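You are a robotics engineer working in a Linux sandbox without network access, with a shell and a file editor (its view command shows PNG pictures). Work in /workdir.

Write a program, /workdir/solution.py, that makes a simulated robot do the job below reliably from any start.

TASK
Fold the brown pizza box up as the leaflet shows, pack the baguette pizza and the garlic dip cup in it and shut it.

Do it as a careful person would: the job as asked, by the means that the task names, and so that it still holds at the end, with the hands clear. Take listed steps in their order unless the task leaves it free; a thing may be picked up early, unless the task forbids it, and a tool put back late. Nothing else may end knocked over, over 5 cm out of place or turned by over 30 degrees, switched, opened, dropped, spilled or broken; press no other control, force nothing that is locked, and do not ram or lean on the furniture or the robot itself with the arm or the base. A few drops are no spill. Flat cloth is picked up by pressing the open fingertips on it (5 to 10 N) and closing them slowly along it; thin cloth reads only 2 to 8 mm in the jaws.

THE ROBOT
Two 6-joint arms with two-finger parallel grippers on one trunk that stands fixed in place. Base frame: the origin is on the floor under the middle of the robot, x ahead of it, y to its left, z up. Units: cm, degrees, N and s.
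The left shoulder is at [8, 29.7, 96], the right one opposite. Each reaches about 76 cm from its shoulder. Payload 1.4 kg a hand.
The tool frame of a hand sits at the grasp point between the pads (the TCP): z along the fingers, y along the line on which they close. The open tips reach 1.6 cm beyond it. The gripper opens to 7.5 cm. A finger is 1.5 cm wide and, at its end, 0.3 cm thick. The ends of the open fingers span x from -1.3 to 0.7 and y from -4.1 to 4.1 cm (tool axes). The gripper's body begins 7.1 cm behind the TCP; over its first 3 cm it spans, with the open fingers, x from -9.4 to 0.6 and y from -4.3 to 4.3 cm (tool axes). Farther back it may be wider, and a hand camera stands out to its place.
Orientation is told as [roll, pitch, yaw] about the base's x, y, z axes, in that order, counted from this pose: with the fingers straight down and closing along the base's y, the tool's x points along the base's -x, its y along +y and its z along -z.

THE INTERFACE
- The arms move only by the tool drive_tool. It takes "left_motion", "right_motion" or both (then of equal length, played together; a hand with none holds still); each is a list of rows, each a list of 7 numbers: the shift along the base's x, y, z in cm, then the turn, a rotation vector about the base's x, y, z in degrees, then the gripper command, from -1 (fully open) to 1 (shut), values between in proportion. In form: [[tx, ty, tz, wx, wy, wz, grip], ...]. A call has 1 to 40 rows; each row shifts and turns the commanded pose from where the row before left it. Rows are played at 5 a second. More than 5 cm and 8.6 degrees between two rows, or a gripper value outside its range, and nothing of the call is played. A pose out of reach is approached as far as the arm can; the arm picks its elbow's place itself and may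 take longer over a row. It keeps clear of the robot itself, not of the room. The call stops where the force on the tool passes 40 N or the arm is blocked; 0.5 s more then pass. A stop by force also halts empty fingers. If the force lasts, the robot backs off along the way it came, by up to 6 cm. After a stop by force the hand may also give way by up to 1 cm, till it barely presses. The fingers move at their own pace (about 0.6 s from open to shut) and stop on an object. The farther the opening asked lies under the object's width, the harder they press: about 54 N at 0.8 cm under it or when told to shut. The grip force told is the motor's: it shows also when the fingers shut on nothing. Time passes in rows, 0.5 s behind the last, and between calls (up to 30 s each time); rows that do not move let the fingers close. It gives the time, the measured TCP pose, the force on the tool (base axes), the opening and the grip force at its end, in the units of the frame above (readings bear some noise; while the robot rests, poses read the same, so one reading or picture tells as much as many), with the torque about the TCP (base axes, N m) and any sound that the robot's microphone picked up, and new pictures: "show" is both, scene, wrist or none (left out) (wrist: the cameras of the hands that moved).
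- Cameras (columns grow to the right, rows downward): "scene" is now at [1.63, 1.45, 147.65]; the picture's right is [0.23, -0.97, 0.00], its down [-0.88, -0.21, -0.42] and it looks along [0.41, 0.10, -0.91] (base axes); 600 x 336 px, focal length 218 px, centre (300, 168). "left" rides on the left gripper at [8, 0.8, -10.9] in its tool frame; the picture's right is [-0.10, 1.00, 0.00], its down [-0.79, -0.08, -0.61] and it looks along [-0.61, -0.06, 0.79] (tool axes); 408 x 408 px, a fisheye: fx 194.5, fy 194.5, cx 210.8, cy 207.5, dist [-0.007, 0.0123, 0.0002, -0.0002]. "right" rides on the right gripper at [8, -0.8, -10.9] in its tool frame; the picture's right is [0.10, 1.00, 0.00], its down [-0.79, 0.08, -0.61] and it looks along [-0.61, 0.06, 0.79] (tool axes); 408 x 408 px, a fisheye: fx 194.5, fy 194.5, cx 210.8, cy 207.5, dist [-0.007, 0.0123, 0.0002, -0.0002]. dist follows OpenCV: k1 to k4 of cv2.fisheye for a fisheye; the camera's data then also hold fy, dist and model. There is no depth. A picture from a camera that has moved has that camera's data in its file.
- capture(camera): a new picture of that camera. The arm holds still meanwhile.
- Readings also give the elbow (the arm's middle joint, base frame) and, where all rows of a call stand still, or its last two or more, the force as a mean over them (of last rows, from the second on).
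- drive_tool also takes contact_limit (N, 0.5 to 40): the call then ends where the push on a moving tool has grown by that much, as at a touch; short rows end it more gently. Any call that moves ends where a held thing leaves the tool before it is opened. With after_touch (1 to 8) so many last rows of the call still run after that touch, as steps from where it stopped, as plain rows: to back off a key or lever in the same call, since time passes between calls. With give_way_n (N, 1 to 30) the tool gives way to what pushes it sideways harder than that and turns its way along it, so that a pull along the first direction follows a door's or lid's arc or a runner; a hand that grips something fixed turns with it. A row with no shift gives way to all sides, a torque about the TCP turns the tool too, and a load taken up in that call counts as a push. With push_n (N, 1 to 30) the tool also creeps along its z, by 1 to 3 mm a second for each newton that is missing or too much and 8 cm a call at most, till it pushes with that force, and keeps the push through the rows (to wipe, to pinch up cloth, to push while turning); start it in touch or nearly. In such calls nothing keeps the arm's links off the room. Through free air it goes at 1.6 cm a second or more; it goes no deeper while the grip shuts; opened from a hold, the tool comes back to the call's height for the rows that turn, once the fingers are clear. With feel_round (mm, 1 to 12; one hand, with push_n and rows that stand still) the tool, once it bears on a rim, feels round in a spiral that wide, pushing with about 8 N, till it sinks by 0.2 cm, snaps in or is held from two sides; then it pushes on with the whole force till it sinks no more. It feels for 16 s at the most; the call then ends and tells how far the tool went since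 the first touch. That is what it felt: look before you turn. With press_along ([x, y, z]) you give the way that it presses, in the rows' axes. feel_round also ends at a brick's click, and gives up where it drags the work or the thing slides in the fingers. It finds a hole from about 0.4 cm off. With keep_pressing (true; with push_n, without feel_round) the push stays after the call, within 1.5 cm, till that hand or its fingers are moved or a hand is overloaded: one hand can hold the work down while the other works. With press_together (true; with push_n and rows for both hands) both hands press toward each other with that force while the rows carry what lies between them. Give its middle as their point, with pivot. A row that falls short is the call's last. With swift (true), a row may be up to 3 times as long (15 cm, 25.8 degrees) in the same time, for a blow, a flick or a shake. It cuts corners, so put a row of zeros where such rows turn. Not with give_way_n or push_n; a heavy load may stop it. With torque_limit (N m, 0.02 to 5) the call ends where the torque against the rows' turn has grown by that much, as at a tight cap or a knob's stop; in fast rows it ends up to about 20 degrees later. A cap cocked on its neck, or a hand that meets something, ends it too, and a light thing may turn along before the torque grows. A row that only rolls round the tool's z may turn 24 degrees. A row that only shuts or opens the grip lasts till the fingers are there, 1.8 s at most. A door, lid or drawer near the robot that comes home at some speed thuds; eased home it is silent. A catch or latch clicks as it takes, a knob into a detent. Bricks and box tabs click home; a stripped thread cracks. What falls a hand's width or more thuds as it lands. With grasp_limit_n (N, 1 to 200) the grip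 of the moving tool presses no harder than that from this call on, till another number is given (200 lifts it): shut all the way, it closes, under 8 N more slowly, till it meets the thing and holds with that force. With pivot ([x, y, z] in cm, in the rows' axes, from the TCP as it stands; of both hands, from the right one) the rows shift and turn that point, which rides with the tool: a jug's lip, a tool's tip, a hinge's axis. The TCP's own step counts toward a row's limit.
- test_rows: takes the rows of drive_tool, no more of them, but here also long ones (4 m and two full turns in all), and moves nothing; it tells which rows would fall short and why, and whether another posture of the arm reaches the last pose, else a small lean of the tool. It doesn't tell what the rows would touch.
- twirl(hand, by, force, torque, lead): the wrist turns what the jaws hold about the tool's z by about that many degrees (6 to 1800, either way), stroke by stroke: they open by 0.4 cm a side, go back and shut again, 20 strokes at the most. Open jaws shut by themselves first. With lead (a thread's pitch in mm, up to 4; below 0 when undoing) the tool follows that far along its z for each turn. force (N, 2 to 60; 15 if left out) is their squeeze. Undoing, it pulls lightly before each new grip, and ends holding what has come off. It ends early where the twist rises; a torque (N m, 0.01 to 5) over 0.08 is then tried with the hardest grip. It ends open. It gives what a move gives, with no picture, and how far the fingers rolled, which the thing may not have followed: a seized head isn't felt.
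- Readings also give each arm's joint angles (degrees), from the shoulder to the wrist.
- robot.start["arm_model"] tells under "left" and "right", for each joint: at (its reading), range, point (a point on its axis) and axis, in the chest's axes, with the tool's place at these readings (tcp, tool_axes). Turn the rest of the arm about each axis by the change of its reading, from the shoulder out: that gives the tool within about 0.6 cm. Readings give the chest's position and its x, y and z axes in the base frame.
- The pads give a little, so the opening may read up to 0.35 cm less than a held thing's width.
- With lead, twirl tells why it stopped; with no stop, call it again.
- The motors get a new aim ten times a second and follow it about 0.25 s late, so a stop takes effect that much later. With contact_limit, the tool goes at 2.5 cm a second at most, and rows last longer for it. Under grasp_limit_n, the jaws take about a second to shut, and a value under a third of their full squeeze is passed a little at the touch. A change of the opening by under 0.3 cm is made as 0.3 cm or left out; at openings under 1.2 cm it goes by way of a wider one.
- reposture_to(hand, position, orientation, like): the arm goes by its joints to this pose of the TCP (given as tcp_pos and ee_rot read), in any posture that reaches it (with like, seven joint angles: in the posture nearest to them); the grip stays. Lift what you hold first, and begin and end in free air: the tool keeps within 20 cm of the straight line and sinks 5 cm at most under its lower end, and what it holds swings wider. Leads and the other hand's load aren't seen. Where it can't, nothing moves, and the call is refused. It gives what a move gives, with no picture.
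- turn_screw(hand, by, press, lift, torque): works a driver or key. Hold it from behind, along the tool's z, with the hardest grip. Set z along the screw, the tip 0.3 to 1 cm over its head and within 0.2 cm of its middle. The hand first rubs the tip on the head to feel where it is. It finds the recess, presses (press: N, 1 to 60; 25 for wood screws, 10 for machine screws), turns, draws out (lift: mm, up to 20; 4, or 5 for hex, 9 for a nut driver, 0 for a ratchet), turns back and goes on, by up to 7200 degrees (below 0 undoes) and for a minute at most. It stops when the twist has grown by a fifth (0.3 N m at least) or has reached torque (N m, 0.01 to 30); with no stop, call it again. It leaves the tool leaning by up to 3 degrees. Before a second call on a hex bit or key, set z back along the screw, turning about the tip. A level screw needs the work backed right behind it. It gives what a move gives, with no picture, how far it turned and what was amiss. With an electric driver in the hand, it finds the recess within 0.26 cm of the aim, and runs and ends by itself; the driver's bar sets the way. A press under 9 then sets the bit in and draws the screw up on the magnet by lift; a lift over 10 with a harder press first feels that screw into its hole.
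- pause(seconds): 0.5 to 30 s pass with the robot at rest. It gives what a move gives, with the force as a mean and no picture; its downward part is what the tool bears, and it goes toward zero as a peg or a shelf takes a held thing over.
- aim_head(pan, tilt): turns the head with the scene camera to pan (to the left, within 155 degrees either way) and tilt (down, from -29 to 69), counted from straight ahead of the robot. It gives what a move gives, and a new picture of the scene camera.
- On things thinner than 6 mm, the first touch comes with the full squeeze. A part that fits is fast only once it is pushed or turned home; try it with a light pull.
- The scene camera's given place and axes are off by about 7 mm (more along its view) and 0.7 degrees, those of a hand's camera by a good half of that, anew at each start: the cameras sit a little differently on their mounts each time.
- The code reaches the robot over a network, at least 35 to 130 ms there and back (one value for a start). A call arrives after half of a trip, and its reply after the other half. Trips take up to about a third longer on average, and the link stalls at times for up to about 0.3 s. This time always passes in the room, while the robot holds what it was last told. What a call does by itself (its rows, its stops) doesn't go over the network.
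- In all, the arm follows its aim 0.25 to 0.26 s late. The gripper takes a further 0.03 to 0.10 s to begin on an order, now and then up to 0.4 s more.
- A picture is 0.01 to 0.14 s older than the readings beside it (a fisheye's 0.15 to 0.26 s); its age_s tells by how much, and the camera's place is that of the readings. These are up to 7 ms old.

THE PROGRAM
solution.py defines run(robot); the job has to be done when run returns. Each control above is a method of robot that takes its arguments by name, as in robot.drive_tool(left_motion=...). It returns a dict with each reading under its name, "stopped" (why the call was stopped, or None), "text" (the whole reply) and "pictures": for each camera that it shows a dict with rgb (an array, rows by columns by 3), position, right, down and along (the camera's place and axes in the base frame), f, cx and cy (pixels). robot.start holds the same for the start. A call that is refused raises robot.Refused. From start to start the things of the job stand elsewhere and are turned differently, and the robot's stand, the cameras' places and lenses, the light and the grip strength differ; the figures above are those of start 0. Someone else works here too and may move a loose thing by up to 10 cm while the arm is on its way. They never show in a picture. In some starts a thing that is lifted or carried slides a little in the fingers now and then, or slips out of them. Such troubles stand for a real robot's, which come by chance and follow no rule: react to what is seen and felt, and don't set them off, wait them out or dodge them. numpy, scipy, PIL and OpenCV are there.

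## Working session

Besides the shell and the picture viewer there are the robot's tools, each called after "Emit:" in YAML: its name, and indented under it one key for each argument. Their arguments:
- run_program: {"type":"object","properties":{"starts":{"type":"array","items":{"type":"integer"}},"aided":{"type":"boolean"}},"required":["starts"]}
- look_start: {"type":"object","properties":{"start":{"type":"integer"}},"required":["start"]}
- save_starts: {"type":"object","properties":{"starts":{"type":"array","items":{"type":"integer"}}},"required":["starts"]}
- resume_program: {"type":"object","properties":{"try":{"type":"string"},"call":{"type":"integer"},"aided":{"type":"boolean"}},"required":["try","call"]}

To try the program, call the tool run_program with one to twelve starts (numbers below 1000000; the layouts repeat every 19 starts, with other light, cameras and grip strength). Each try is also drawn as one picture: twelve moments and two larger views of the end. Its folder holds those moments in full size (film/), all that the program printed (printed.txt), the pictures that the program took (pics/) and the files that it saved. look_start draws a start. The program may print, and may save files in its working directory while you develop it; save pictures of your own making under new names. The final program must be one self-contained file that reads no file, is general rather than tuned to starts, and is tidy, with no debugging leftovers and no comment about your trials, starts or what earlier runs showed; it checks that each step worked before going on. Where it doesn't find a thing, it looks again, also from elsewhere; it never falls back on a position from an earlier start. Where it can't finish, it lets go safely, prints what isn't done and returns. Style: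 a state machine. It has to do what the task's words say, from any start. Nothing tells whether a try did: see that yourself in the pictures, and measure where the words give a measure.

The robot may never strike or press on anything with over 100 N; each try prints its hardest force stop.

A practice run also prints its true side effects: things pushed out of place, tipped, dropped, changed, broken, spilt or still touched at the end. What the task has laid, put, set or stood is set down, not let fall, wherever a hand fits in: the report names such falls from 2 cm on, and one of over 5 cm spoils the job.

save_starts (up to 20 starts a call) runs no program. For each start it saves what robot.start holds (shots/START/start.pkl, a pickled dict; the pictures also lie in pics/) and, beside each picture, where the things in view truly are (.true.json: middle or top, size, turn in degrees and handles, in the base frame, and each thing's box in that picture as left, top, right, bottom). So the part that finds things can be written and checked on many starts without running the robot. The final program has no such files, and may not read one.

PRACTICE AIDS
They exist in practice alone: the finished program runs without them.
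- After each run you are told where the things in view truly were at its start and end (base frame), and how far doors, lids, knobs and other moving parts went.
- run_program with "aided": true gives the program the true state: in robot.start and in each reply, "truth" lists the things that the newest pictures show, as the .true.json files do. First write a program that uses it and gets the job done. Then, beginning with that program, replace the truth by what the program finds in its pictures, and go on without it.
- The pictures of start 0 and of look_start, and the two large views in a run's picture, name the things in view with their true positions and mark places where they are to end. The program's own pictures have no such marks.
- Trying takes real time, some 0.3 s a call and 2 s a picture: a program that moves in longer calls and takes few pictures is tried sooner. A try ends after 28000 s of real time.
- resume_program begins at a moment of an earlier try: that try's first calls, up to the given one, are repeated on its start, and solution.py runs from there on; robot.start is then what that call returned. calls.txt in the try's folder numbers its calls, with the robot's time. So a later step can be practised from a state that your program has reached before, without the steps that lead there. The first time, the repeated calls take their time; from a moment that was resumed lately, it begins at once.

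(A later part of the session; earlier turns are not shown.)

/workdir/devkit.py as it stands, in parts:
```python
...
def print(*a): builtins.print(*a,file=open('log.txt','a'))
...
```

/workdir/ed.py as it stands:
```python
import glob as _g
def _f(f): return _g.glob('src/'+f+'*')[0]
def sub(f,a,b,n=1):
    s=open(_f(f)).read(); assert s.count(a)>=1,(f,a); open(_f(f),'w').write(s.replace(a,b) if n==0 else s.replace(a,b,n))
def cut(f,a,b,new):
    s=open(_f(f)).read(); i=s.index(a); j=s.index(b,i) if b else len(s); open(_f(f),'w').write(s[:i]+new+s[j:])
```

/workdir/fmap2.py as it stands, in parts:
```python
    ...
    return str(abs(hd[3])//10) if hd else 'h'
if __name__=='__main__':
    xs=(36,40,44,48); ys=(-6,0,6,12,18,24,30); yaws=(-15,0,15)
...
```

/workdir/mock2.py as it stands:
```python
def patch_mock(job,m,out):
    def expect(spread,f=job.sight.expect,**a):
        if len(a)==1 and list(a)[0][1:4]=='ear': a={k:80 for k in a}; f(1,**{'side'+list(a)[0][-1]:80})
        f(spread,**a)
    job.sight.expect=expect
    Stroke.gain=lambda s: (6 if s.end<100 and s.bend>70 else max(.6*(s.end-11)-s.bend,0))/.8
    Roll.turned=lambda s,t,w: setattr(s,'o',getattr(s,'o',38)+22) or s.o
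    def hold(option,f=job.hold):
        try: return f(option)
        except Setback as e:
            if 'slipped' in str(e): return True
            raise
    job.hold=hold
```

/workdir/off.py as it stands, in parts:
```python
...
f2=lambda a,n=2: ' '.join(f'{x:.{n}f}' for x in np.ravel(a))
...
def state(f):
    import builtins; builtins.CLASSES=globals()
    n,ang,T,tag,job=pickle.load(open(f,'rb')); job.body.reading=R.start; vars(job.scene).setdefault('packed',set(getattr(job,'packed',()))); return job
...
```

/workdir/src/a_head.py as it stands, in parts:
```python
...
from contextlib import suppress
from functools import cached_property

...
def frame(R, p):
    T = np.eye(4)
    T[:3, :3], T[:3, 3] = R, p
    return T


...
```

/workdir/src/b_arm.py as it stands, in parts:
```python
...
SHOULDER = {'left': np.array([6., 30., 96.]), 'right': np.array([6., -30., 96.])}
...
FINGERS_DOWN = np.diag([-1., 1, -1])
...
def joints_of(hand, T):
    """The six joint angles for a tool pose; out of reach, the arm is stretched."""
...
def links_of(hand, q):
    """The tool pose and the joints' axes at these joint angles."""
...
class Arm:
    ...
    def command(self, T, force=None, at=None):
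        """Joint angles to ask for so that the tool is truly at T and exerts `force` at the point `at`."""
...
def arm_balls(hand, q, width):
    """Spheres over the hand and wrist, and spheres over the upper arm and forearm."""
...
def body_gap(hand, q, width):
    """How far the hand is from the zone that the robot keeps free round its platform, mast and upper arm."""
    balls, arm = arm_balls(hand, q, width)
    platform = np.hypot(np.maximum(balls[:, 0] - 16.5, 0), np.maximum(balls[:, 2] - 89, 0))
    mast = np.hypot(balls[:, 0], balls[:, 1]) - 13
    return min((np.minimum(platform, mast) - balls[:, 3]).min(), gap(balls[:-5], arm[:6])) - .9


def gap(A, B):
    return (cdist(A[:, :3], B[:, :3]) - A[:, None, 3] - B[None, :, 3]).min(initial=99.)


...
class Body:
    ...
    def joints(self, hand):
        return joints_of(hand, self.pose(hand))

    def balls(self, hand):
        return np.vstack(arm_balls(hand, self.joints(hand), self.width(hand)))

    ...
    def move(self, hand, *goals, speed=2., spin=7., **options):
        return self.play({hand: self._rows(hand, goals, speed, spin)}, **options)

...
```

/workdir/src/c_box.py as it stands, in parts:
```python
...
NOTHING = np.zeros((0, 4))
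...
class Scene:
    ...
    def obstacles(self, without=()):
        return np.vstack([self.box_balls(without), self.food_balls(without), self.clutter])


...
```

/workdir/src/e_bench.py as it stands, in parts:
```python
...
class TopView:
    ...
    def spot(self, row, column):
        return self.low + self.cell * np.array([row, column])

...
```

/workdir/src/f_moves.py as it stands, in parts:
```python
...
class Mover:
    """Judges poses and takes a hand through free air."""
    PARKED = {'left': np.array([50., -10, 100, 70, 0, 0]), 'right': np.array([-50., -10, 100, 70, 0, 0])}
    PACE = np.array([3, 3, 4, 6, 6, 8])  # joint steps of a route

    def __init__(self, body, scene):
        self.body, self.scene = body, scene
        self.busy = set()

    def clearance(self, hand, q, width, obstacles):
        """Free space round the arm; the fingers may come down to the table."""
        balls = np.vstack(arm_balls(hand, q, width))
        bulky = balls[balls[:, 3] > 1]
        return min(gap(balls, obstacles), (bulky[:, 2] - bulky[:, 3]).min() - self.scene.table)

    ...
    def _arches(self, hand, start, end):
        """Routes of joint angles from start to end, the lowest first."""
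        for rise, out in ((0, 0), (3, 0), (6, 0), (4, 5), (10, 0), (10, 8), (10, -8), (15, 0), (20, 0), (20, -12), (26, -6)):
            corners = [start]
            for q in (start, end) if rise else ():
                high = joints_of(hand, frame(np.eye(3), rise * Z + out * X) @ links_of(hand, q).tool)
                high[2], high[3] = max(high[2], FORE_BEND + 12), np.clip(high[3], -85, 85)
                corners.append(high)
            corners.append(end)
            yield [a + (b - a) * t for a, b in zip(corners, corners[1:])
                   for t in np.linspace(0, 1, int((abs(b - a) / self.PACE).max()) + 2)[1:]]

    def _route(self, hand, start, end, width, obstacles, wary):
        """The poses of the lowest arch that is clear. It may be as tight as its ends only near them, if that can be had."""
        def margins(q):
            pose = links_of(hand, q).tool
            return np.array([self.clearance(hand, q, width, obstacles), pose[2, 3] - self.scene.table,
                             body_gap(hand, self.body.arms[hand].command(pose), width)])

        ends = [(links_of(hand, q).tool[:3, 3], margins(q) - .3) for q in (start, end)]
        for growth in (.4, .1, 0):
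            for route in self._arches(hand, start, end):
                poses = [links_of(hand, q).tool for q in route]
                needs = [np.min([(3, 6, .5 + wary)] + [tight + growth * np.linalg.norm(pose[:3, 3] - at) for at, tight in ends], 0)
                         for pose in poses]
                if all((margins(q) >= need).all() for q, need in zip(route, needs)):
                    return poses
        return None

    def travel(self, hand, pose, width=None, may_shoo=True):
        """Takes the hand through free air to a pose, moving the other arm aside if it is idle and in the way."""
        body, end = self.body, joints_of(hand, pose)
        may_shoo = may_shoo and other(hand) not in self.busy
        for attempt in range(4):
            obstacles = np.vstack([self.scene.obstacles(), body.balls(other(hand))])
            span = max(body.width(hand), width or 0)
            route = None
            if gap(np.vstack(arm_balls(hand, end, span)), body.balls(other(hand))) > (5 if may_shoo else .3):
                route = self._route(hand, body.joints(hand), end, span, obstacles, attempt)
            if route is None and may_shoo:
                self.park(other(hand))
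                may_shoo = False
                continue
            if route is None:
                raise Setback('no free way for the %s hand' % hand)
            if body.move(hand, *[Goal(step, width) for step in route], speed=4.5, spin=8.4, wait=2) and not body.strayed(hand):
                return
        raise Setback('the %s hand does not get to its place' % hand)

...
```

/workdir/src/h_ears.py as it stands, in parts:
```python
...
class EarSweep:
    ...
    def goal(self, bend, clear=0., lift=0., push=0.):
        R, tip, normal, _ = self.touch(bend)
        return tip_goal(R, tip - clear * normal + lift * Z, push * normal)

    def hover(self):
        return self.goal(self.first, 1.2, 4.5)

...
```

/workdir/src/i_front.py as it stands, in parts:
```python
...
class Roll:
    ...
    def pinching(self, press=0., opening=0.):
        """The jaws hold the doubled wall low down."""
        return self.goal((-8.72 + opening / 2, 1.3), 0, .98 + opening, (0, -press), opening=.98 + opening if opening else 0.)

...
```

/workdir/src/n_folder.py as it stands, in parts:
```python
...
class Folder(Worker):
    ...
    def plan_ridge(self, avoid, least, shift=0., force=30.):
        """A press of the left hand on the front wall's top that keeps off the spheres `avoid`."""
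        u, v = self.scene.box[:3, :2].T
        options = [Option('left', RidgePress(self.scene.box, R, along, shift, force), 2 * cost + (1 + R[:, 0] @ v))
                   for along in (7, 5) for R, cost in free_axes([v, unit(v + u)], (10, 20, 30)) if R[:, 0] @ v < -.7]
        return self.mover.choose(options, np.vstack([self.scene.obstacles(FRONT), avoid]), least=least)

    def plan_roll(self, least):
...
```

```bash
cd /workdir; cat off.py mock.py; ls runs | tail -30
```

```text
import glob,sys,time,json,pickle
exec(''.join(open(f).read() for f in sorted(glob.glob('src/*.py'))))
f2=lambda a,n=2: ' '.join(f'{x:.{n}f}' for x in np.ravel(a))
class R:
    start=pickle.load(open('shots/0/start.pkl','rb'))
def load(f,when='after'):
    d=pickle.load(open(f,'rb')); b=Body(R); sc=Scene(); S=Sight(b,sc); S.mounts=d['mounts']
    S.state,S.doubt,S.postures=d['before']; sc.food=d['food']
    if when=='after': S.state=d['after']
    S._publish(); return S,Shot(View(d['camera'],d['pic']),*d['rest']),d
def grid(ims,cols,name='view/a.png'):
    H=max(i.shape[0] for i in ims);W=max(i.shape[1] for i in ims)
    ims=[np.pad(np.uint8(i),((0,H-i.shape[0]+2),(0,W-i.shape[1]+2),(0,0))) for i in ims]
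    while len(ims)%cols: ims.append(ims[0]*0)
    cv2.imwrite(name,np.vstack([np.hstack(ims[i:i+cols]) for i in range(0,len(ims),cols)])[...,::-1])
def overlay(S,sh,d,state=None,scale=2.2,half=110,at=None):
    state=S.state if state is None else state
    panel,_,outer,px,nm=S._edges(sh,state); im=d['pic']['rgb']; im=np.clip(im*(215/np.percentile(im,90)),0,255).astype(np.uint8)
    c=np.int32(sh.view.project(S.camera(sh,state),place(S._box(state),at))) if at is not None else np.array([210,125])
    c=np.clip(c,half,np.array(im.shape[1::-1])-half); o=c-half
    im=cv2.resize(im[o[1]:o[1]+2*half,o[0]:o[0]+2*half],None,fx=scale,fy=scale,interpolation=cv2.INTER_CUBIC)
    for p,k in zip(px,outer): cv2.circle(im,tuple(np.int32((p-o+.5)*scale)),1,(0,0,255) if k else (255,0,0),-1)
    return np.ascontiguousarray(im[::-1,::-1]) if sh.view.camera!='scene' else im
def with_truth(S,d):
    x=S.state.copy()
    for n,a in d['ang'].items(): x[4+HINGES.index(n)]=a
    return x
def state(f):
    import builtins; builtins.CLASSES=globals()
    n,ang,T,tag,job=pickle.load(open(f,'rb')); job.body.reading=R.start; vars(job.scene).setdefault('packed',set(getattr(job,'packed',()))); return job
def why(job,hand,goals,obstacles):
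    arm=job.body.arms[hand]; out=[]
    for g in goals:
        free=arm.command(g.pose); loaded=free if g.force is None else arm.command(g.pose,g.force,g.at); q=joints_of(hand,g.pose)
        hp,ap=arm_balls(hand,q,g.width); B=np.vstack([hp,ap]); bulky=B[B[:,3]>1]
        out.append(f'[L{min(leeway(free),leeway(loaded)):.0f} b{abs(loaded-free).max():.0f} o{gap(B,obstacles):.1f} t{(bulky[:,2]-bulky[:,3]).min()-job.scene.table:.1f}]')
    return ' '.join(out)
def failed(k):
    job=Job(R); v,x=pickle.load(open(f'/tmp/fail{k}.pkl','rb')); job.sight.state=x; job.sight._publish(); vars(job.scene).update(v); return job
# offline smoke test: ideal arm, no pictures.  mock.py until layouts...
import sys
exec(open('off.py').read())
NAMES={'baguette':'baguette pizza','cup':'garlic dip cup'}
xyy=lambda T: f2([T[0,3],T[1,3],atan(T[1,0],T[0,0])],0)
class Mock:
    class Refused(Exception): pass
    def __init__(s,k):
        s.start=pickle.load(open(f'shots/{k}/start.pkl','rb')); s.r=dict(s.start,stopped=None,text='heard: click, click'); s.t=0; s.n=0; s.P={}
    def aim_head(s,**a): return dict(s.r)
    def pause(s,seconds): s.t+=seconds; return dict(s.r)
    def capture(s,camera): return s.start
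    def drive_tool(s,**a):
        s.n+=1
        for h in HANDS:
            rows=a.get(h+'_motion')
            if rows is None: continue
            assert 1<=len(rows)<=40
            T=s.P.get(h,frame(Rotation.from_euler('xyz',s.r[h+'_ee_rot'],degrees=True).as_matrix()@FINGERS_DOWN,s.r[h+'_tcp_pos']))
            for r in rows:
                assert np.linalg.norm(r[:3])<5 and np.linalg.norm(r[3:6])<8.6 and abs(r[6])<=1
                T=frame(Rotation.from_rotvec(r[3:6],degrees=True).as_matrix()@T[:3,:3],T[:3,3]+r[:3])
            s.P[h]=T; s.r[h+'_tcp_pos']=list(T[:3,3]); s.r[h+'_ee_rot']=list(Rotation.from_matrix(T[:3,:3]@FINGERS_DOWN).as_euler('xyz',degrees=True))
            s.r[h+'_gripper_width']=(1-rows[-1][6])*OPEN/2; n=len(rows)
        s.t+=n/5+.7
        return dict(s.r)
real_find=find_food
def trial(k,until):
    global find_food
    m=Mock(k); job=Job(m); S,sc=job.sight,job.scene; find_food=real_find
    f=glob.glob(f'runs/*_start{k}/shot_0004.pkl')
    if f: S0,sh,d=load(f[-1]); S.state=S0.state.copy(); S._publish()
    else: sh=S.shoot('scene'); S.find(sh)
    T={t['name']:t for f in glob.glob(f'shots/{k}/pics/*.true.json') for t in json.load(open(f))['things']}
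    for n,N in NAMES.items():
        if N in T: sc.food[n]=frame(turn(Z,T[N]['yaw']*(n!='cup')),[*T[N]['centre'][:2],sc.table])
    for n in FOOD:
        p=real_find(S,sh,n,sc.table)
        if p is not None: sc.food[n]=p
    map_bench(S,sh); out=[f'{k}: edge {sc.front_edge} {sc.right_edge}']
    def observe(shot,**a): m.t+=.3; S.doubt=np.diag(np.minimum(np.diag(S.doubt),1)); return True
    S.observe=observe; S.shoot=lambda c: c; S.camera=lambda shot,state=None: frame(np.eye(3),[45,0,140]); job.spot_food=lambda s: None; find_food=lambda s,shot,n,foot,near=None,**k: sc.food.get(n)
    job.recover=None; job.check_held=lambda h,n: None
    def slide(st,f=job.slide): out.append('slide>'+xyy(st)); f(st)
    def carry(n,p,f=job.bring): out.append(n[:3]+' '+xyy(sc.food[n])+f' ({len(p)})'); f(n,p); out[-1]+='>'+xyy(sc.food[n])
    job.slide,job.bring=slide,carry
    Stroke.anchor=lambda *a: None
    def pw(h,roll,f=job.pinch_wall): f(h,roll); job.body.reading[h+'_gripper_width']=m.r[h+'_gripper_width']=.9; job.body.clicks=-4; out.append(f'roll {roll.u} {roll.roll}')
    job.pinch_wall=pw
    if 'patch_mock' in globals(): patch_mock(job,m,out)
    st='make_room'; t=time.time()
    try:
        for h in HANDS: job.mover.park(h)
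        for _ in range(25):
            if st in (until,'done'): break
            st=getattr(job,st)()
    except Setback as e:
        out.append(f'SETBACK in {st}: {e}'); pickle.dump((vars(sc),S.state),open(f'/tmp/fail{k}.pkl','wb'))
    if os.environ.get('DRAW'): draw(job,k)
    print(' | '.join(out),f'[{m.n} calls {m.t:.0f}s cpu {time.time()-t:.0f}s]',flush=True)
import os
ims=[]
def draw(job,k):
    sc=job.scene; im=np.full((280,440,3),255,np.uint8); q=lambda x,y:(int((70-y)*4),int((85-x)*4))
    cv2.line(im,q(sc.front_edge,80),q(sc.front_edge,sc.right_edge),(255,0,0)); cv2.line(im,q(85,sc.right_edge),q(sc.front_edge,sc.right_edge),(255,0,0))
    for b in np.vstack([sc.clutter[sc.clutter[:,2]<sc.table+2],sc.food_balls()]): cv2.circle(im,q(*b[:2]),int(4*b[3]),(0,0,255))
    for p in place(sc.box,sc.box_points()): cv2.circle(im,q(*p[:2]),1,(200,120,0))
    cv2.putText(im,str(k),(4,16),0,.6,(0,0,0),2); ims.append(im); grid(list(ims),3)
if os.path.exists('mock2.py'): exec(open('mock2.py').read())
for k in sys.argv[2:]: trial(int(k),sys.argv[1])
076_start29
076_start32
076_start53
076_start54
076_start55
076_start56
077_start21
077_start22
077_start24
077_start30
077_start41
077_start54
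078_start16
078_start22
078_start3
078_start41
078_start54
079_start22
079_start4
079_start41
079_start54
080_start22
081_start22
082_start22
082_start54
083_start16
083_start22
083_start3
083_start4
083_start54
```

```bash
cd /workdir; ./S 076; awk '/=== roll_front/,/=== crease_lid/' runs/076_start32/log.txt | grep -v " see " | cut -c1-150 | head -120
```

```text
076_start19 13s 2s 
    roll_front: the inner wall does not roll over 2s 
    roll_front: the tabs do not click [#380 box moved 0.5 1.7 1.0] 14s 
    END t=1602 #632 back=89 wing-=90 lid=93 wing+=90 flap=88
076_start21 13s 2s [#305 box moved 0.2 2.0 2.0] [#313 box moved 0.0 -2.2 1.0] 
    roll_front: the inner wall does not roll over 2s 
    roll_front: the tabs do not click [#518 ! stopped in row 8 (left hand): the arm was blocked (ha] 25s 
    pack: the cup has been moved 
    END t=1933 #763 back=89 lid=93 wing-=90 flap=87 wing+=88
076_start22 11s 2s 
    roll_front: the tabs do not click 3s 
    roll_front: the tabs do not click 
    roll_front: the tabs do not click 
    roll_front: the tabs do not click [#474 ! left hand out of reach, approached as far as the arm ] 15s 
    pack: the baguette is not in the fingers 
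    pack: the baguette is not in the fingers 
    pack: the baguette is not in the fingers 
    pack: the baguette is not in the fingers 
    END t=2223 #844 back=89 lid=94 wing-=91 flap=86 wing+=89
076_start24 13s 2s 2s 14s 
    END t=1509 #587 back=89 wing-=88 lid=93 flap=87 wing+=90
076_start26 13s 2s 2s 20s 
    shut: the arms cannot reach for the next move 
    shut: the arms cannot reach for the next move 
    END t=1644 #643 back=87 wing-=89 lid=95 wing+=93 flap=85
076_start27 14s 2s [#302 box moved 0.3 1.8 2.0] [#313 ! left hand out of reach, approached as far as the arm ] 2s [#322 ! left hand out of reach, approached as far as the arm ] 18s 
    END t=1509 #616 wing-=89 back=87 lid=95 wing+=92 flap=85
076_start29 [#150 ! stopped in row 2 (left hand): the force on the tool p] [#170 ! stopped in row 7 (left hand): the force on the tool p] 14s 2s 
    roll_front: the arms cannot reach for the next move 2s 
    roll_front: the inner wall does not roll over 
    roll_front: the tabs do not click 
    roll_front: the tabs do not click 20s 
    END t=1995 #801 back=89 lid=93 wing-=88 flap=87 wing+=89
076_start32 13s 2s [#303 box moved 0.1 2.0 1.0] [#311 box moved 0.1 -2.5 2.0] 
    roll_front: the inner wall does not roll over 2s 
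    roll_front: the tabs do not click 
    roll_front: the tabs do not click 
    roll_front: the tabs do not click 
    roll_front: the tabs do not click 
    roll_front: the tabs do not click 
    roll_front: the tabs do not click 15s 
    END t=1956 #771 back=89 wing-=91 lid=93 flap=87 wing+=88
076_start53 11s 2s [#335 box moved -0.1 1.8 1.0] 
    roll_front: the inner wall does not roll over 2s [#376 ! left hand out of reach, approached as far as the arm ] [#461 ! left hand out of reach, approached as far as the arm ] 17s [#677 ! left hand out of reach, approached as far as the arm ] 
    END t=1749 #692 back=88 lid=93 wing-=89 flap=87 wing+=90
076_start54 12s 2s [#316 box moved -0.1 2.4 0.0] [#324 box moved 0.0 -1.9 1.0] 
    roll_front: the inner wall does not roll over 3s 
    roll_front: the tabs do not click [#380 ! left hand out of reach, approached as far as the arm ] [#389 ! left hand out of reach, approached as far as the arm ] [#390 ! left hand out of reach, approached as far as the arm ] [#391 ! left hand out of reach, approached as far as the arm ] [#392 ! left hand out of reach, approached as far as the arm ] 
    crease_lid: the left hand does not get to its place 15s 
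    pack: the baguette is not in the fingers [#642 ! left hand out of reach, approached as far as the arm ] 
    END t=1616 #657 back=89 wing-=89 lid=93 wing+=89 flap=87
076_start55 13s 2s [#305 box moved 0.1 2.1 2.0] [#313 box moved 0.0 -2.1 1.0] 
    roll_front: the inner wall does not roll over 2s 
    roll_front: the tabs do not click 
    roll_front: the tabs do not click 13s 
    END t=1582 #624 back=89 wing-=90 lid=93 flap=87 wing+=88
076_start56 [#79 ! stopped in row 16 (left hand): the force on the tool p] 13s 2s 
    roll_front: the inner wall does not roll over 3s 
    roll_front: the tabs do not click 15s 
    END t=1627 #645 back=89 wing-=91 lid=93 wing+=88 flap=87
=== roll_front at #264 t=696 #264 
STROKE #269 t706 from -0 end 60 0.0 15.0 -1.0 1.0 inset 2.47 z -0.14 skew 0.0
  felt 2.57
  -> #272 top=8
STROKE #281 t732 from 11 end 60 0.0 15.0 -1.0 1.0 inset 2.82 z -0.15 skew 0.0
  felt 2.68
  -> #284 inner=2 top=13
   R l #292 0 13 2 |  87 89 83 85 tip -3.0 3.8 1.4 lean -20 w 1.5 0.0 F -3 -1 1 c 0
   R l #293 0 13 2 |  87 89 83 85 tip -3.4 3.7 0.0 lean -20 w 0.0 0.1 F -1 1 24 c 0
   R r #294 0 13 2 |  87 89 83 85 tip -5.4 -20.3 7.1 lean 45 w 0.0 31.5 F -1 -0 0 c 0
   R r #296 0 13 2 |  87 89 83 85 tip -5.4 -20.2 1.5 lean 45 w 0.0 31.3 F -0 -0 0 c 0
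   R r #297 -0 14 3 |  87 89 83 85 tip -5.7 -18.1 0.5 lean 45 w 0.0 31.4 F -1 -7 3 c 0
   R r #298 91 29 10 |  85 88 91 90 tip -5.8 -9.4 5.7 lean 46 w 4.69 0.0 F 1 -4 3 c 0
   R r #299 91 52 14 |  85 88 93 91 tip -5.8 -8.5 4.9 lean 38 w 4.69 0.7 F 0 -3 4 c 0
   R r #300 90 88 14 |  89 89 95 90 tip -5.7 -8.2 3.4 lean 27 w 4.42 1.7 F 1 0 4 c 0
   R r #301 90 96 28 |  90 90 92 90 tip -5.9 -7.7 2.4 lean 12 w 3.84 1.5 F 1 -1 4 c 0
  #302 ! stopped in row 5 (right hand): the held thing left the tool; the commanded pose is now the measured one
   R r #302 90 98 54 |  90 90 90 90 tip -5.9 -8.5 2.1 lean 3 w 2.28 4.6 F 0 0 -0 c 0
  #303 box moved 0.1 2.0 1.0
   R r #303 88 97 61 |  90 90 90 90 tip -5.5 -8.8 2.1 lean 4 w 1.9 16.5 F 0 1 2 c 0
   R r #304 88 97 61 |  90 90 90 90 tip -5.5 -8.8 2.1 lean 4 w 1.9 16.1 F -1 1 2 c 0
   R r #305 88 96 62 |  90 90 90 90 tip -5.6 -8.9 2.3 lean 4 w 1.87 21.0 F -1 -0 -1 c 0
   R r #306 88 95 63 |  90 90 90 90 tip -5.6 -8.9 2.3 lean 4 w 1.84 26.2 F -0 0 0 c 0
   R r #307 88 94 65 |  90 90 90 90 tip -5.6 -8.9 2.3 lean 4 w 1.84 31.7 F -1 -1 0 c 0
   R r #308 88 93 67 |  90 90 90 90 tip -5.6 -8.9 2.3 lean 4 w 1.8 42.8 F -1 -0 0 c 0
   R r #309 88 92 68 |  90 90 90 90 tip -5.6 -8.8 2.3 lean 4 w 1.77 32.4 F -1 -1 1 c 0
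   R r #310 88 91 69 |  90 90 90 90 tip -5.6 -8.8 2.1 lean 4 w 1.8 17.1 F -2 0 10 c 0
  #311 box moved 0.1 -2.5 2.0
   R r #311 52 56 39 |  87 89 85 86 tip -6.5 -10.1 8.4 lean -1 w 7.48 0.1 F 0 -0 -1 c 0
roll_front: the inner wall does not roll over
=== roll_front at #318 t=819 #318 
   R l #324 52 56 39 |  87 89 85 86 tip -3.0 3.7 1.7 lean -20 w 0.0 0.1 F 1 0 0 c 0
   R l #325 52 56 39 |  87 89 85 86 tip -3.3 3.8 0.1 lean -19 w 0.0 0.0 F -2 3 24 c 0
   R r #326 52 56 39 |  87 89 85 86 tip -5.5 -13.4 7.8 lean 45 w 5.98 0.1 F 1 0 -0 c 0
   R r #328 52 56 39 |  87 89 85 86 tip -5.6 -12.5 4.2 lean 46 w 5.98 0.2 F 2 -1 -0 c 0
   R r #329 61 59 39 |  87 88 86 87 tip -5.5 -9.7 4.2 lean 46 w 5.98 0.1 F -0 -1 0 c 0
   R r #330 91 55 39 |  86 88 93 90 tip -5.5 -7.7 5.1 lean 46 w 6.02 1.4 F 0 -9 3 c 0
   R r #331 87 80 57 |  88 88 89 89 tip -6.3 -8.0 1.7 lean 13 w 3.74 1.0 F 2 -1 2 c 0
   R r #332 89 90 71 |  89 89 90 90 tip -6.3 -8.7 1.2 lean 1 w 2.11 15.2 F -2 -8 2 c 0
   R r #333 89 85 78 |  89 89 90 90 tip -6.2 -8.7 1.3 lean 1 w 1.97 15.7 F 2 0 3 c 0
   R r #334 89 84 80 |  89 89 90 90 tip -6.1 -8.9 1.3 lean 1 w 1.94 13.9 F -1 -2 1 c 0
   R r #335 90 73 96 |  89 89 90 90 tip -6.2 -9.0 1.3 lean 1 w 1.5 18.8 F 1 1 -2 c 0
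   R r #336 90 70 110 |  88 89 90 90 tip -6.2 -9.4 1.3 lean 0 w 0.88 26.1 F 0 -0 -2 c 0
   R r #337 90 70 108 |  88 89 90 90 tip -5.6 -9.1 1.5 lean 0 w 1.39 0.3 F 1 -1 0 c 0
   R r #338 90 71 109 |  88 89 90 90 tip -6.0 -9.2 0.5 lean 0 w 0.88 15.3 F -0 1 6 c 0
   R l #339 90 71 109 |  88 89 90 90 tip -3.3 3.8 6.3 lean -20 w 0.0 0.0 F -1 1 -1 c 0
  RIDGE (0, 25) 7
  hold: no free way for the left hand
  RIDGE (0, 31) 7
  hold: no free way for the left hand
  RIDGE (0.35, 31) 7
  hold: no free way for the left hand
  RIDGE (-0.35, 31) 7
  hold: no free way for the left hand
  RIDGE (0, 34) 7
  hold: no free way for the left hand
  RIDGE (0.7, 31) 7
  hold: no free way for the left hand
  RIDGE (-0.7, 31) 7
  hold: no free way for the left hand
roll_front: the tabs do not click
=== roll_front at #346 t=889 #346 
   R l #352 90 70 108 |  88 89 90 90 tip -2.9 3.8 1.6 lean -20 w 0.0 0.1 F -0 0 1 c 0
   R l #353 90 70 108 |  88 89 90 90 tip -3.2 3.8 0.1 lean -19 w 0.0 0.0 F 1 1 24 c 0
   R r #354 90 70 108 |  88 89 90 90 tip -5.4 -13.4 7.8 lean 45 w 6.15 0.1 F 1 1 -1 c 0
   R r #356 90 70 108 |  88 89 90 90 tip -5.6 -12.1 4.5 lean 46 w 6.15 0.1 F -1 -1 1 c 0
   R r #357 90 70 108 |  88 89 90 90 tip -5.5 -9.1 4.6 lean 46 w 6.15 0.0 F -1 0 0 c 0
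   R r #358 91 69 109 |  88 89 90 90 tip -5.2 -7.6 5.5 lean 47 w 6.15 0.8 F 0 -8 6 c 0
   R r #359 88 72 82 |  88 89 90 89 tip -5.6 -8.5 1.7 lean 5 w 2.45 1.2 F 1 -3 3 c 0
   R r #360 89 74 95 |  88 89 90 90 tip -5.5 -9.0 1.7 lean 1 w 1.5 6.1 F -1 -1 3 c 0
   R r #361 90 72 99 |  88 89 90 90 tip -5.5 -9.1 1.7 lean 1 w 1.39 10.4 F -1 -1 3 c 0
   R r #362 90 69 111 |  88 89 90 90 tip -5.5 -9.4 1.7 lean 0 w 0.88 24.9 F 0 0 -2 c 0
   R r #363 89 72 99 |  88 89 90 90 tip -5.4 -9.1 1.7 lean 1 w 1.39 1.7 F 0 -0 2 c 0
   R r #364 90 70 107 |  88 89 90 90 tip -5.5 -9.1 1.6 lean 1 w 1.05 8.4 F -1 -1 9 c 0
   R l #365 90 69 111 |  88 89 90 90 tip -3.2 3.7 6.2 lean -20 w 0.0 0.0 F 3 -0 -0 c 0
  RIDGE (0, 25) 7
  hold: no free way for the left hand
  RIDGE (0, 31) 7
  hold: no free way for the left hand
  RIDGE (0.35, 31) 7
  hold: no free way for the left hand
  RIDGE (-0.35, 31) 7
  hold: no free way for the left hand
  RIDGE (0, 34) 7
  hold: no free way for the left hand
  RIDGE (0.7, 31) 7
  hold: no free way for the left hand
  RIDGE (-0.7, 31) 7
  hold: no free way for the left hand
roll_front: the tabs do not click
  #366 box moved 0.0 -0.6 1.0
=== roll_front at #372 t=955 #372 fear-=86 inner=65 top=54 front=52
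   R l #380 52 54 65 |  87 89 85 86 tip -2.9 1.3 1.6 lean -20 w 0.0 0.1 F 0 -0 1 c 0
   R l #381 52 54 65 |  87 89 85 86 tip -3.3 1.3 0.4 lean -20 w 0.0 0.0 F -0 3 26 c 0
   R r #382 52 54 65 |  87 89 85 86 tip -5.3 -15.6 8.0 lean 46 w 6.02 0.1 F 0 -0 0 c 0
   R l #388 52 54 65 |  87 89 85 86 tip -3.0 3.4 1.7 lean -20 w 0.0 0.1 F 0 1 0 c 0
   R l #389 52 54 65 |  87 89 85 86 tip -3.4 3.5 0.1 lean -19 w 0.0 0.0 F 1 3 24 c 0
   R r #390 52 54 65 |  87 89 85 86 tip -5.7 -13.5 8.3 lean 46 w 6.02 0.0 F 0 -0 1 c 0
   R r #392 52 54 65 |  87 89 85 86 tip -5.7 -11.6 5.2 lean 46 w 6.02 0.1 F -0 -2 2 c 0
   R r #393 58 54 64 |  87 88 86 86 tip -5.5 -9.3 4.8 lean 45 w 6.02 0.7 F -0 -1 1 c 0
   R r #394 91 54 63 |  87 88 91 90 tip -5.6 -7.8 5.3 lean 46 w 6.05 1.5 F 0 -6 2 c 0
   R r #395 83 57 82 |  89 89 89 89 tip -6.3 -8.1 1.8 lean 14 w 3.77 0.5 F 2 0 1 c 0
   R r #396 88 71 94 |  89 89 90 90 tip -6.3 -8.9 1.3 lean 2 w 1.94 2.5 F -1 -4 2 c 0
   R r #397 89 73 98 |  89 89 90 90 tip -6.1 -9.3 1.4 lean 1 w 1.46 5.4 F -1 0 1 c 0
   R r #398 89 71 102 |  89 89 90 90 tip -6.1 -9.3 1.4 lean 1 w 1.33 8.5 F -1 -2 1 c 0
   R r #399 90 70 110 |  88 89 90 90 tip -6.1 -9.6 1.4 lean 0 w 0.85 35.4 F -0 -1 -3 c 0
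   R r #400 90 70 108 |  88 89 90 90 tip -5.7 -9.3 1.4 lean 1 w 1.36 0.0 F 0 1 1 c 0
   R r #401 90 71 109 |  88 89 90 90 tip -5.7 -9.4 1.2 lean 1 w 0.88 19.4 F 1 1 8 c 0
   R l #402 90 71 109 |  88 89 90 90 tip -3.3 3.4 6.3 lean -20 w 0.0 0.1 F 1 -1 -0 c 0
  RIDGE (0, 25) 7
  hold: no free way for the left hand
  RIDGE (0, 31) 7
  hold: no free way for the left hand
  RIDGE (0.35, 31) 7
  hold: no free way for the left hand
  RIDGE (-0.35, 31) 7
  hold: no free way for the left hand
  RIDGE (0, 34) 7
  hold: no free way for the left hand
  RIDGE (0.7, 31) 7
```

```bash
cd /workdir; ls runs/076_start32/state*; cat > t.py <<'E'
exec(open('off.py').read())
def put(job,hand,goal,width=None):
    b=job.body; b.reading=dict(b.reading)
    T=links_of(hand,b.arms[hand].command(goal.pose)).tool
    b.aim[hand]=T; b.reading[hand+'_tcp_pos']=list(T[:3,3]); b.reading[hand+'_ee_rot']=list(Rotation.from_matrix(T[:3,:3]@FINGERS_DOWN).as_euler('xyz',degrees=True))
    b.reading[hand+'_gripper_width']=goal.width if width is None else width
def setup(f):
    job=state(f); r=job.plan_roll(0)
    if not r: return None
    roll,hold=r
    put(job,'right',roll.move.pinching(),.9); put(job,'left',hold.move.hover()); job.mover.busy={'right'}
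    job.scene.angles.update({'front': 89.5, 'top': 78, 'inner': 102, 'fear+': 90, 'fear-': 90, 'side+': 89, 'side-': 89})
    return job,roll,hold
if __name__=='__main__':
  for d in sorted(glob.glob('runs/076_*')):
    L=open(d+'/log.txt').read()
    import re
    n=re.search(r'=== roll_front at #(\d+)',L).group(1)
    s=setup(f'{d}/state_{n}.pkl')
    if not s: print(d,'no plan'); continue
    job,roll,hold=s; m=job.mover; b=job.body
    p=job.plan_ridge(NOTHING,-.5,0,25)
    obst=np.vstack([job.scene.obstacles(), b.balls('right')])
    start=b.joints('left'); end=joints_of('left',p.move.hover().pose)
    r=m._route('left',start,end,0,obst,0)
    def mg(q):
        pose=links_of('left',q).tool
        return [gap(np.vstack(arm_balls('left',q,0)),b.balls('right')),m.clearance('left',q,0,job.scene.obstacles()),pose[2,3]-74,body_gap('left',b.arms['left'].command(pose),0)]
    print(d[9:],'u',p.move.spot[0],'route',r and len(r),'q0',f2(start,0),'q1',f2(end,0),'m0',f2(mg(start),1),'m1',f2(mg(end),1))
E
python3 t.py
```

```text
runs/076_start32/state_182.pkl
runs/076_start32/state_23.pkl
runs/076_start32/state_264.pkl
runs/076_start32/state_318.pkl
runs/076_start32/state_346.pkl
runs/076_start32/state_372.pkl
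runs/076_start32/state_408.pkl
runs/076_start32/state_43.pkl
runs/076_start32/state_433.pkl
runs/076_start32/state_469.pkl
runs/076_start32/state_492.pkl
runs/076_start32/state_522.pkl
runs/076_start32/state_689.pkl
runs/076_start32/state_717.pkl
runs/076_start32/state_751.pkl
runs/076_start32/state_769.pkl
start19 u 7 route None q0 -7 31 107 41 -20 -7 q1 -17 65 44 81 -17 -76 m0 3.1 6.3 7.7 9.5 m1 2.0 3.6 9.5 16.4
start21 u 7 route None q0 -5 27 112 37 -20 -6 q1 -11 62 54 80 -25 -98 m0 3.2 6.1 7.6 8.4 m1 2.7 2.2 9.0 16.0
runs/076_start22 no plan
start24 u 7 route 24 q0 -3 26 117 37 -20 -63 q1 -15 63 50 83 -25 -101 m0 1.4 5.7 8.1 14.1 m1 3.0 3.4 9.5 16.7
start26 u 7 route None q0 -5 26 113 38 -20 -6 q1 -14 55 61 73 -18 -103 m0 3.1 5.8 8.0 8.4 m1 2.9 3.6 9.8 16.7
start27 u 7 route None q0 -10 28 111 36 -20 -11 q1 -18 63 48 78 -18 -77 m0 3.4 6.0 7.7 9.1 m1 1.8 3.6 9.5 15.8
runs/076_start29 no plan
start32 u 7 route None q0 -8 31 106 39 -20 -9 q1 -16 64 44 81 -18 -105 m0 3.4 6.0 7.9 10.7 m1 2.7 3.6 9.7 16.5
runs/076_start53 no plan
start54 u 7 route None q0 -7 28 109 38 -20 -8 q1 -19 60 48 75 -9 -79 m0 3.4 6.0 8.1 10.5 m1 2.0 3.7 10.1 15.6
start55 u 7 route None q0 -8 26 114 36 -19 -9 q1 -20 55 58 70 -9 -80 m0 3.3 5.7 7.9 7.9 m1 2.1 3.7 9.9 17.6
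start56 u 7 route None q0 -4 37 95 46 -20 -4 q1 -16 58 53 66 -10 -76 m0 3.6 5.7 8.0 14.2 m1 3.2 3.7 10.0 17.9
```

```bash
cd /workdir; cat > e.py <<'E'
exec(open('ed.py').read())
sub('f_moves','''        """Routes of joint angles from start to end, the lowest first."""
        for rise, out in ((0, 0), (3, 0), (6, 0), (4, 5), (10, 0), (10, 8), (10, -8), (15, 0), (20, 0), (20, -12), (26, -6)):
            corners = [start]
            for q in (start, end) if rise else ():
                high = joints_of(hand, frame(np.eye(3), rise * Z + out * X) @ links_of(hand, q).tool)
''','''        """Routes of joint angles from start to end, the lowest first."""
        for out, aside, rise in self.ARCHES:
            corners = [start]
            for q in (start, end) if rise else ():
                high = joints_of(hand, frame(np.eye(3), [out, aside * np.sign(SHOULDER[hand][1]), rise]) @ links_of(hand, q).tool)
''')
sub('f_moves','''    PACE = np.array([3, 3, 4, 6, 6, 8])  # joint steps of a route
''','''    PACE = np.array([3, 3, 4, 6, 6, 8])  # joint steps of a route
    ARCHES = ((0, 0, 0), (0, 0, 3), (0, 0, 6), (5, 0, 4), (0, 5, 3), (0, 0, 10), (0, 9, 5), (8, 0, 10), (-8, 0, 10), (0, 14, 8),
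              (0, 0, 15), (-6, 10, 14), (0, 0, 20), (-12, 0, 20), (-6, 0, 26))  # ahead, to the arm's own side and up
''')
E
python3 e.py; python3 t.py | cut -c1-40
```

```text
start19 u 7 route 28 q0 -7 31 107 41 -20
start21 u 7 route 23 q0 -5 27 112 37 -20
runs/076_start22 no plan
start24 u 7 route 25 q0 -3 26 117 37 -20
start26 u 7 route 27 q0 -5 26 113 38 -20
start27 u 7 route 28 q0 -10 28 111 36 -2
runs/076_start29 no plan
start32 u 7 route 28 q0 -8 31 106 39 -20
runs/076_start53 no plan
start54 u 7 route 27 q0 -7 28 109 38 -20
start55 u 7 route 25 q0 -8 26 114 36 -19
start56 u 7 route None q0 -4 37 95 46 -2
```

```bash
cd /workdir; cat > t2.py <<'E'
exec(open('t.py').read().split("if __name__")[0])
import re
d='runs/076_start56'
n=re.search(r'=== roll_front at #(\d+)',open(d+'/log.txt').read()).group(1)
job,roll,hold=setup(f'{d}/state_{n}.pkl'); m=job.mover; b=job.body
p=job.plan_ridge(NOTHING,-.5,0,25)
start=b.joints('left'); end=joints_of('left',p.move.hover().pose)
def mg(q):
    return gap(np.vstack(arm_balls('left',q,0)),b.balls('right'))
for a,r in zip(m.ARCHES,m._arches('left',start,end)):
    print(a,f2([mg(q) for q in r[::2]],1))
E
python3 t2.py
```

```text
(0, 0, 0) 2.8 1.2 -3.4 -3.8 0.5 3.2
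(0, 0, 3) 2.1 0.8 -0.0 -2.8 -1.5 1.3 2.1 3.2
(0, 0, 6) 2.2 1.1 0.6 0.9 0.1 1.3 1.3 2.0 2.3 3.2
(5, 0, 4) 3.3 3.2 3.5 3.7 0.1 -3.2 -2.9 0.3 3.8 5.0 4.5 4.0 3.2
(0, 5, 3) 4.5 7.0 5.1 2.6 -1.6 -1.8 2.0 3.2
(0, 0, 10) 2.4 2.0 2.1 1.4 1.5 1.9 1.8 2.5 2.7 3.4 3.4 3.3 3.2
(0, 9, 5) 4.6 7.4 10.7 8.8 6.8 2.8 0.6 1.8 2.2 3.2
(8, 0, 10) 3.3 3.1 3.3 4.0 4.8 5.7 6.5 3.4 0.7 0.9 3.7 4.0 3.8 3.6 3.2
(-8, 0, 10) 2.8 1.9 1.7 2.1 3.0 1.7 -0.8 -3.4 -3.9 -2.2 -1.5 -1.7 -0.2 2.0
(0, 14, 8) 4.7 8.0 11.8 15.8 13.9 12.4 8.6 5.8 4.9 2.4 2.4 3.2
(0, 0, 15) 2.4 2.0 2.7 1.6 0.8 1.4 2.6 3.8 3.8 3.8 3.2 3.0 3.2
(-6, 10, 14) 4.0 6.5 10.0 13.2 10.8 8.2 5.6 3.4 1.9 1.9 1.6 1.2 3.2
(0, 0, 20) 2.6 2.0 3.2 3.0 3.3 3.4 2.7 3.1 4.7 5.7 4.9 3.5 2.8 3.2
(-12, 0, 20) 2.5 1.7 2.4 3.3 5.2 8.1 8.6 5.9 3.5 2.1 1.5 2.0 1.9 1.6 0.4 0.8 3.2
(-6, 0, 26) 2.2 2.4 2.5 4.0 8.1 6.9 6.4 6.8 8.1 9.9 6.4 3.5 2.6
```

```bash
cd /workdir; cat > e.py <<'E'
exec(open('ed.py').read())
cut('f_moves','''    def _route(self''','''    def travel(self''','''    def _route(self, hand, start, end, width, obstacles, wary):
        """The poses of the lowest arch that is clear. It may be as tight as its ends only near them, if that can be had."""
        @cache
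        def margins(q):
            pose = links_of(hand, q).tool
            return pose, np.array([self.clearance(hand, q, width, obstacles), pose[2, 3] - self.scene.table,
                                   body_gap(hand, self.body.arms[hand].command(pose), width)])

        def clear(q, room, growth):
            pose, has = margins(q)
            near_ends = [tight - .3 + growth * np.linalg.norm((pose - at)[:3, 3]) for at, tight in map(margins, (tuple(start), tuple(end)))]
            return (has >= np.min([(room, 6, .5 + wary), *near_ends], 0)).all()

        routes = [[tuple(q) for q in route] for route in self._arches(hand, start, end)]
        for room, growth in ((3, .4), (3, .1), (3, 0), (2, 0), (1.3, 0)):
            for route in routes:
                if all(clear(q, room, growth) for q in route):
                    return [margins(q)[0] for q in route]
        return None

''')
sub('a_head','from functools import cached_property','from functools import cache, cached_property')
E
python3 e.py; python3 t.py | cut -c1-40; python3 --version
```

```text
start19 u 7 route 28 q0 -7 31 107 41 -20
start21 u 7 route 23 q0 -5 27 112 37 -20
runs/076_start22 no plan
start24 u 7 route 25 q0 -3 26 117 37 -20
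start26 u 7 route 27 q0 -5 26 113 38 -20
start27 u 7 route 28 q0 -10 28 111 36 -2
runs/076_start29 no plan
start32 u 7 route 28 q0 -8 31 106 39 -20
runs/076_start53 no plan
start54 u 7 route 27 q0 -7 28 109 38 -20
start55 u 7 route 25 q0 -8 26 114 36 -19
start56 u 7 route 23 q0 -4 37 95 46 -20 
Python 3.13.15
```

```bash
cd /workdir; for s in 19 21 24 27 29 56; do echo "--- $s"; awk '/=== roll_front/,/=== crease_lid/' runs/076_start$s/log.txt | grep -E "R r|! stopped|box moved|roll_front:" | cut -c1-110 | sed -n '5,17p' | sed 's/   R r //; s/|.*tip/tip/'; done
```

```text
--- 19
#313 91 45 22 tip -2.3 -8.6 4.7 lean 38 w 4.67 0.6 F -0 -3 5 c 0
#314 91 73 23 tip -2.2 -8.3 3.6 lean 29 w 4.39 0.8 F 1 -0 5 c 0
#315 91 83 32 tip -2.2 -7.6 2.8 lean 16 w 3.83 1.7 F 1 -2 5 c 0
#316 91 98 41 tip -2.2 -8.0 2.3 lean 7 w 2.72 6.4 F -0 -3 6 c 0
#317 90 97 58 tip -2.2 -8.4 2.1 lean 1 w 1.99 15.2 F 1 -2 5 c 0
#318 90 97 59 tip -1.9 -8.5 2.2 lean 1 w 1.93 15.8 F 2 2 3 c 0
#319 90 97 59 tip -1.9 -8.6 2.1 lean 1 w 1.93 15.8 F -1 0 3 c 0
#320 90 97 60 tip -1.9 -8.5 2.2 lean 1 w 1.9 20.8 F -1 -2 0 c 0
#321 90 94 63 tip -1.9 -8.5 2.2 lean 1 w 1.84 29.6 F -1 -0 1 c 0
#322 90 93 64 tip -2.0 -8.5 2.2 lean 1 w 1.83 28.5 F 0 -2 1 c 0
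#323 90 90 68 tip -2.0 -8.5 2.2 lean 1 w 1.76 39.9 F -1 -2 1 c 0
#324 90 89 71 tip -2.0 -8.5 2.1 lean 2 w 1.73 32.3 F -2 -2 4 c 0
#325 89 89 71 tip -2.0 -8.5 2.1 lean 2 w 1.75 17.0 F -1 -1 12 c 0
--- 21
#301 91 49 14 tip -3.0 -8.9 4.4 lean 37 w 4.67 0.3 F -0 -3 4 c 0
#302 91 87 14 tip -2.9 -8.5 3.1 lean 27 w 4.39 0.4 F 1 -1 5 c 0
#303 91 98 24 tip -3.1 -7.8 2.2 lean 12 w 3.55 2.1 F 0 -3 6 c 0
  #304 ! stopped in row 5 (right hand): the held thing left the tool; the commanded pose is now the measured o
#304 91 98 51 tip -3.0 -8.5 2.1 lean 3 w 2.21 5.9 F -0 1 0 c 0
  #305 box moved 0.2 2.0 2.0
#305 88 98 60 tip -2.8 -8.9 2.1 lean 4 w 1.76 17.2 F 0 0 1 c 0
#306 88 97 60 tip -2.8 -8.9 2.1 lean 4 w 1.76 16.4 F -1 -0 2 c 0
#307 88 97 61 tip -2.8 -8.9 2.3 lean 4 w 1.76 18.0 F -4 -2 -1 c 0
#308 88 96 62 tip -2.8 -8.9 2.4 lean 4 w 1.73 27.7 F -1 -1 -0 c 0
#309 88 96 63 tip -2.8 -8.9 2.3 lean 4 w 1.72 34.3 F 1 1 1 c 0
#310 88 95 64 tip -2.8 -8.9 2.3 lean 4 w 1.7 33.9 F 0 0 -0 c 0
#311 88 94 64 tip -2.9 -8.9 2.2 lean 4 w 1.7 24.0 F -1 0 2 c 0
--- 24
#320 91 34 20 tip -4.0 -8.8 5.5 lean 38 w 4.65 0.1 F -1 -3 5 c 0
#321 91 53 20 tip -3.9 -8.3 4.9 lean 33 w 4.37 1.2 F -0 -1 6 c 0
#322 91 73 21 tip -3.9 -8.2 4.0 lean 25 w 4.37 1.1 F 2 -1 5 c 0
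#323 91 92 21 tip -3.9 -7.8 3.2 lean 17 w 4.07 0.1 F -1 -3 5 c 0
  #324 ! stopped in row 5 (right hand): the held thing left the tool; the commanded pose is now the measured o
#324 90 98 35 tip -4.0 -8.0 3.1 lean 8 w 2.71 6.5 F 0 -1 -1 c 0
  #325 ! stopped in row 3 (right hand): the held thing left the tool; the commanded pose is now the measured o
#325 90 98 40 tip -3.9 -8.0 3.0 lean 6 w 2.51 5.1 F 0 0 -0 c 0
  #326 box moved 0.4 1.5 0.0
  #326 ! stopped in row 6 (right hand): the held thing left the tool; the commanded pose is now the measured o
#326 90 98 57 tip -3.7 -8.4 2.8 lean 5 w 1.82 6.5 F 1 1 -0 c 0
#327 88 98 57 tip -3.9 -8.2 2.1 lean 6 w 2.19 3.3 F -0 -2 5 c 0
#328 88 97 61 tip -3.8 -8.4 2.0 lean 5 w 2.0 9.3 F -1 -2 4 c 0
--- 27
#299 91 50 14 tip -3.3 -9.1 4.5 lean 37 w 4.64 0.2 F -0 -4 5 c 0
#300 91 90 14 tip -3.2 -8.8 3.1 lean 28 w 4.35 1.0 F 0 -2 5 c 0
  #301 ! stopped in row 8 (right hand): the held thing left the tool; the commanded pose is now the measured o
#301 91 98 38 tip -3.4 -8.2 2.3 lean 11 w 2.88 5.1 F 1 1 -1 c 0
  #302 box moved 0.3 1.8 2.0
#302 90 98 57 tip -3.6 -8.6 2.1 lean 4 w 1.92 12.1 F -1 -2 3 c 0
  #303 ! stopped in row 6 (right hand): the held thing left the tool; the commanded pose is now the measured o
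#303 88 97 61 tip -3.5 -8.7 1.8 lean 6 w 1.98 7.0 F 0 0 -1 c 0
#304 88 96 62 tip -3.7 -8.6 1.3 lean 5 w 2.08 14.6 F -0 -2 3 c 0
#305 88 96 63 tip -3.7 -8.6 1.3 lean 5 w 2.08 19.5 F -2 -3 4 c 0
  #306 box moved -0.3 -0.8 -1.0
#306 88 91 69 tip -3.8 -8.4 0.4 lean 3 w 2.37 16.7 F 2 2 3 c 0
#307 89 77 92 tip -3.6 -8.8 0.9 lean 2 w 1.7 14.1 F 1 2 -0 c 0
--- 29
  #344 box moved -1.2 1.3 0.0
  #352 box moved 0.9 -0.9 2.0
  #353 box moved -0.8 1.1 -1.0
roll_front: the arms cannot reach for the next move
#366 0 14 4 tip -5.6 -21.2 7.0 lean 45 w 0.0 42.3 F 0 -0 0 c 0
#368 0 14 4 tip -5.8 -21.0 1.3 lean 45 w 0.0 42.4 F -0 -0 0 c 0
#369 0 14 4 tip -5.9 -18.6 0.3 lean 45 w 0.0 42.5 F -0 -2 -0 c 0
#370 89 27 11 tip -6.1 -10.2 5.6 lean 45 w 4.67 0.5 F -0 -2 2 c 0
#371 91 44 15 tip -6.2 -9.2 4.9 lean 38 w 4.67 0.6 F -0 -2 4 c 0
#372 90 74 15 tip -6.1 -8.8 3.8 lean 29 w 4.39 1.6 F 1 1 5 c 0
#373 91 96 15 tip -6.2 -8.4 2.7 lean 18 w 3.99 0.7 F 0 -2 4 c 0
#374 91 98 38 tip -6.2 -8.8 2.3 lean 7 w 2.77 6.3 F -1 -4 4 c 0
#375 90 97 57 tip -6.2 -9.2 2.1 lean 1 w 1.93 16.4 F -1 -3 4 c 0
--- 56
#322 91 52 13 tip -5.8 -8.4 5.1 lean 38 w 4.68 1.0 F 0 -2 5 c 0
#323 90 86 13 tip -5.7 -8.0 3.7 lean 28 w 4.4 1.6 F 1 0 4 c 0
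#324 91 98 19 tip -6.0 -7.7 2.9 lean 16 w 3.84 1.4 F 0 -2 5 c 0
#325 91 98 42 tip -5.9 -8.1 2.5 lean 6 w 2.72 4.8 F -0 -3 5 c 0
#326 91 97 57 tip -5.9 -8.5 2.3 lean 1 w 2.0 16.1 F -3 -7 3 c 0
#327 90 97 58 tip -5.6 -8.7 2.4 lean 1 w 1.98 15.8 F -1 -0 4 c 0
#328 90 97 58 tip -5.6 -8.7 2.4 lean 1 w 1.96 15.9 F -2 -1 3 c 0
#329 90 96 60 tip -5.7 -8.8 2.4 lean 1 w 1.94 20.8 F -2 -2 -0 c 0
#330 90 95 62 tip -5.7 -8.8 2.4 lean 1 w 1.9 26.0 F -2 -3 0 c 0
#331 90 93 64 tip -5.7 -8.9 2.3 lean 1 w 1.86 31.5 F -2 -4 -1 c 0
#332 90 91 67 tip -5.7 -8.9 2.4 lean 1 w 1.8 42.5 F -1 -3 0 c 0
#333 90 90 68 tip -5.7 -8.8 2.4 lean 1 w 1.8 33.3 F -2 -2 5 c 0
#334 90 90 68 tip -5.6 -8.6 2.4 lean 2 w 1.84 18.8 F -1 -0 12 c 0
```

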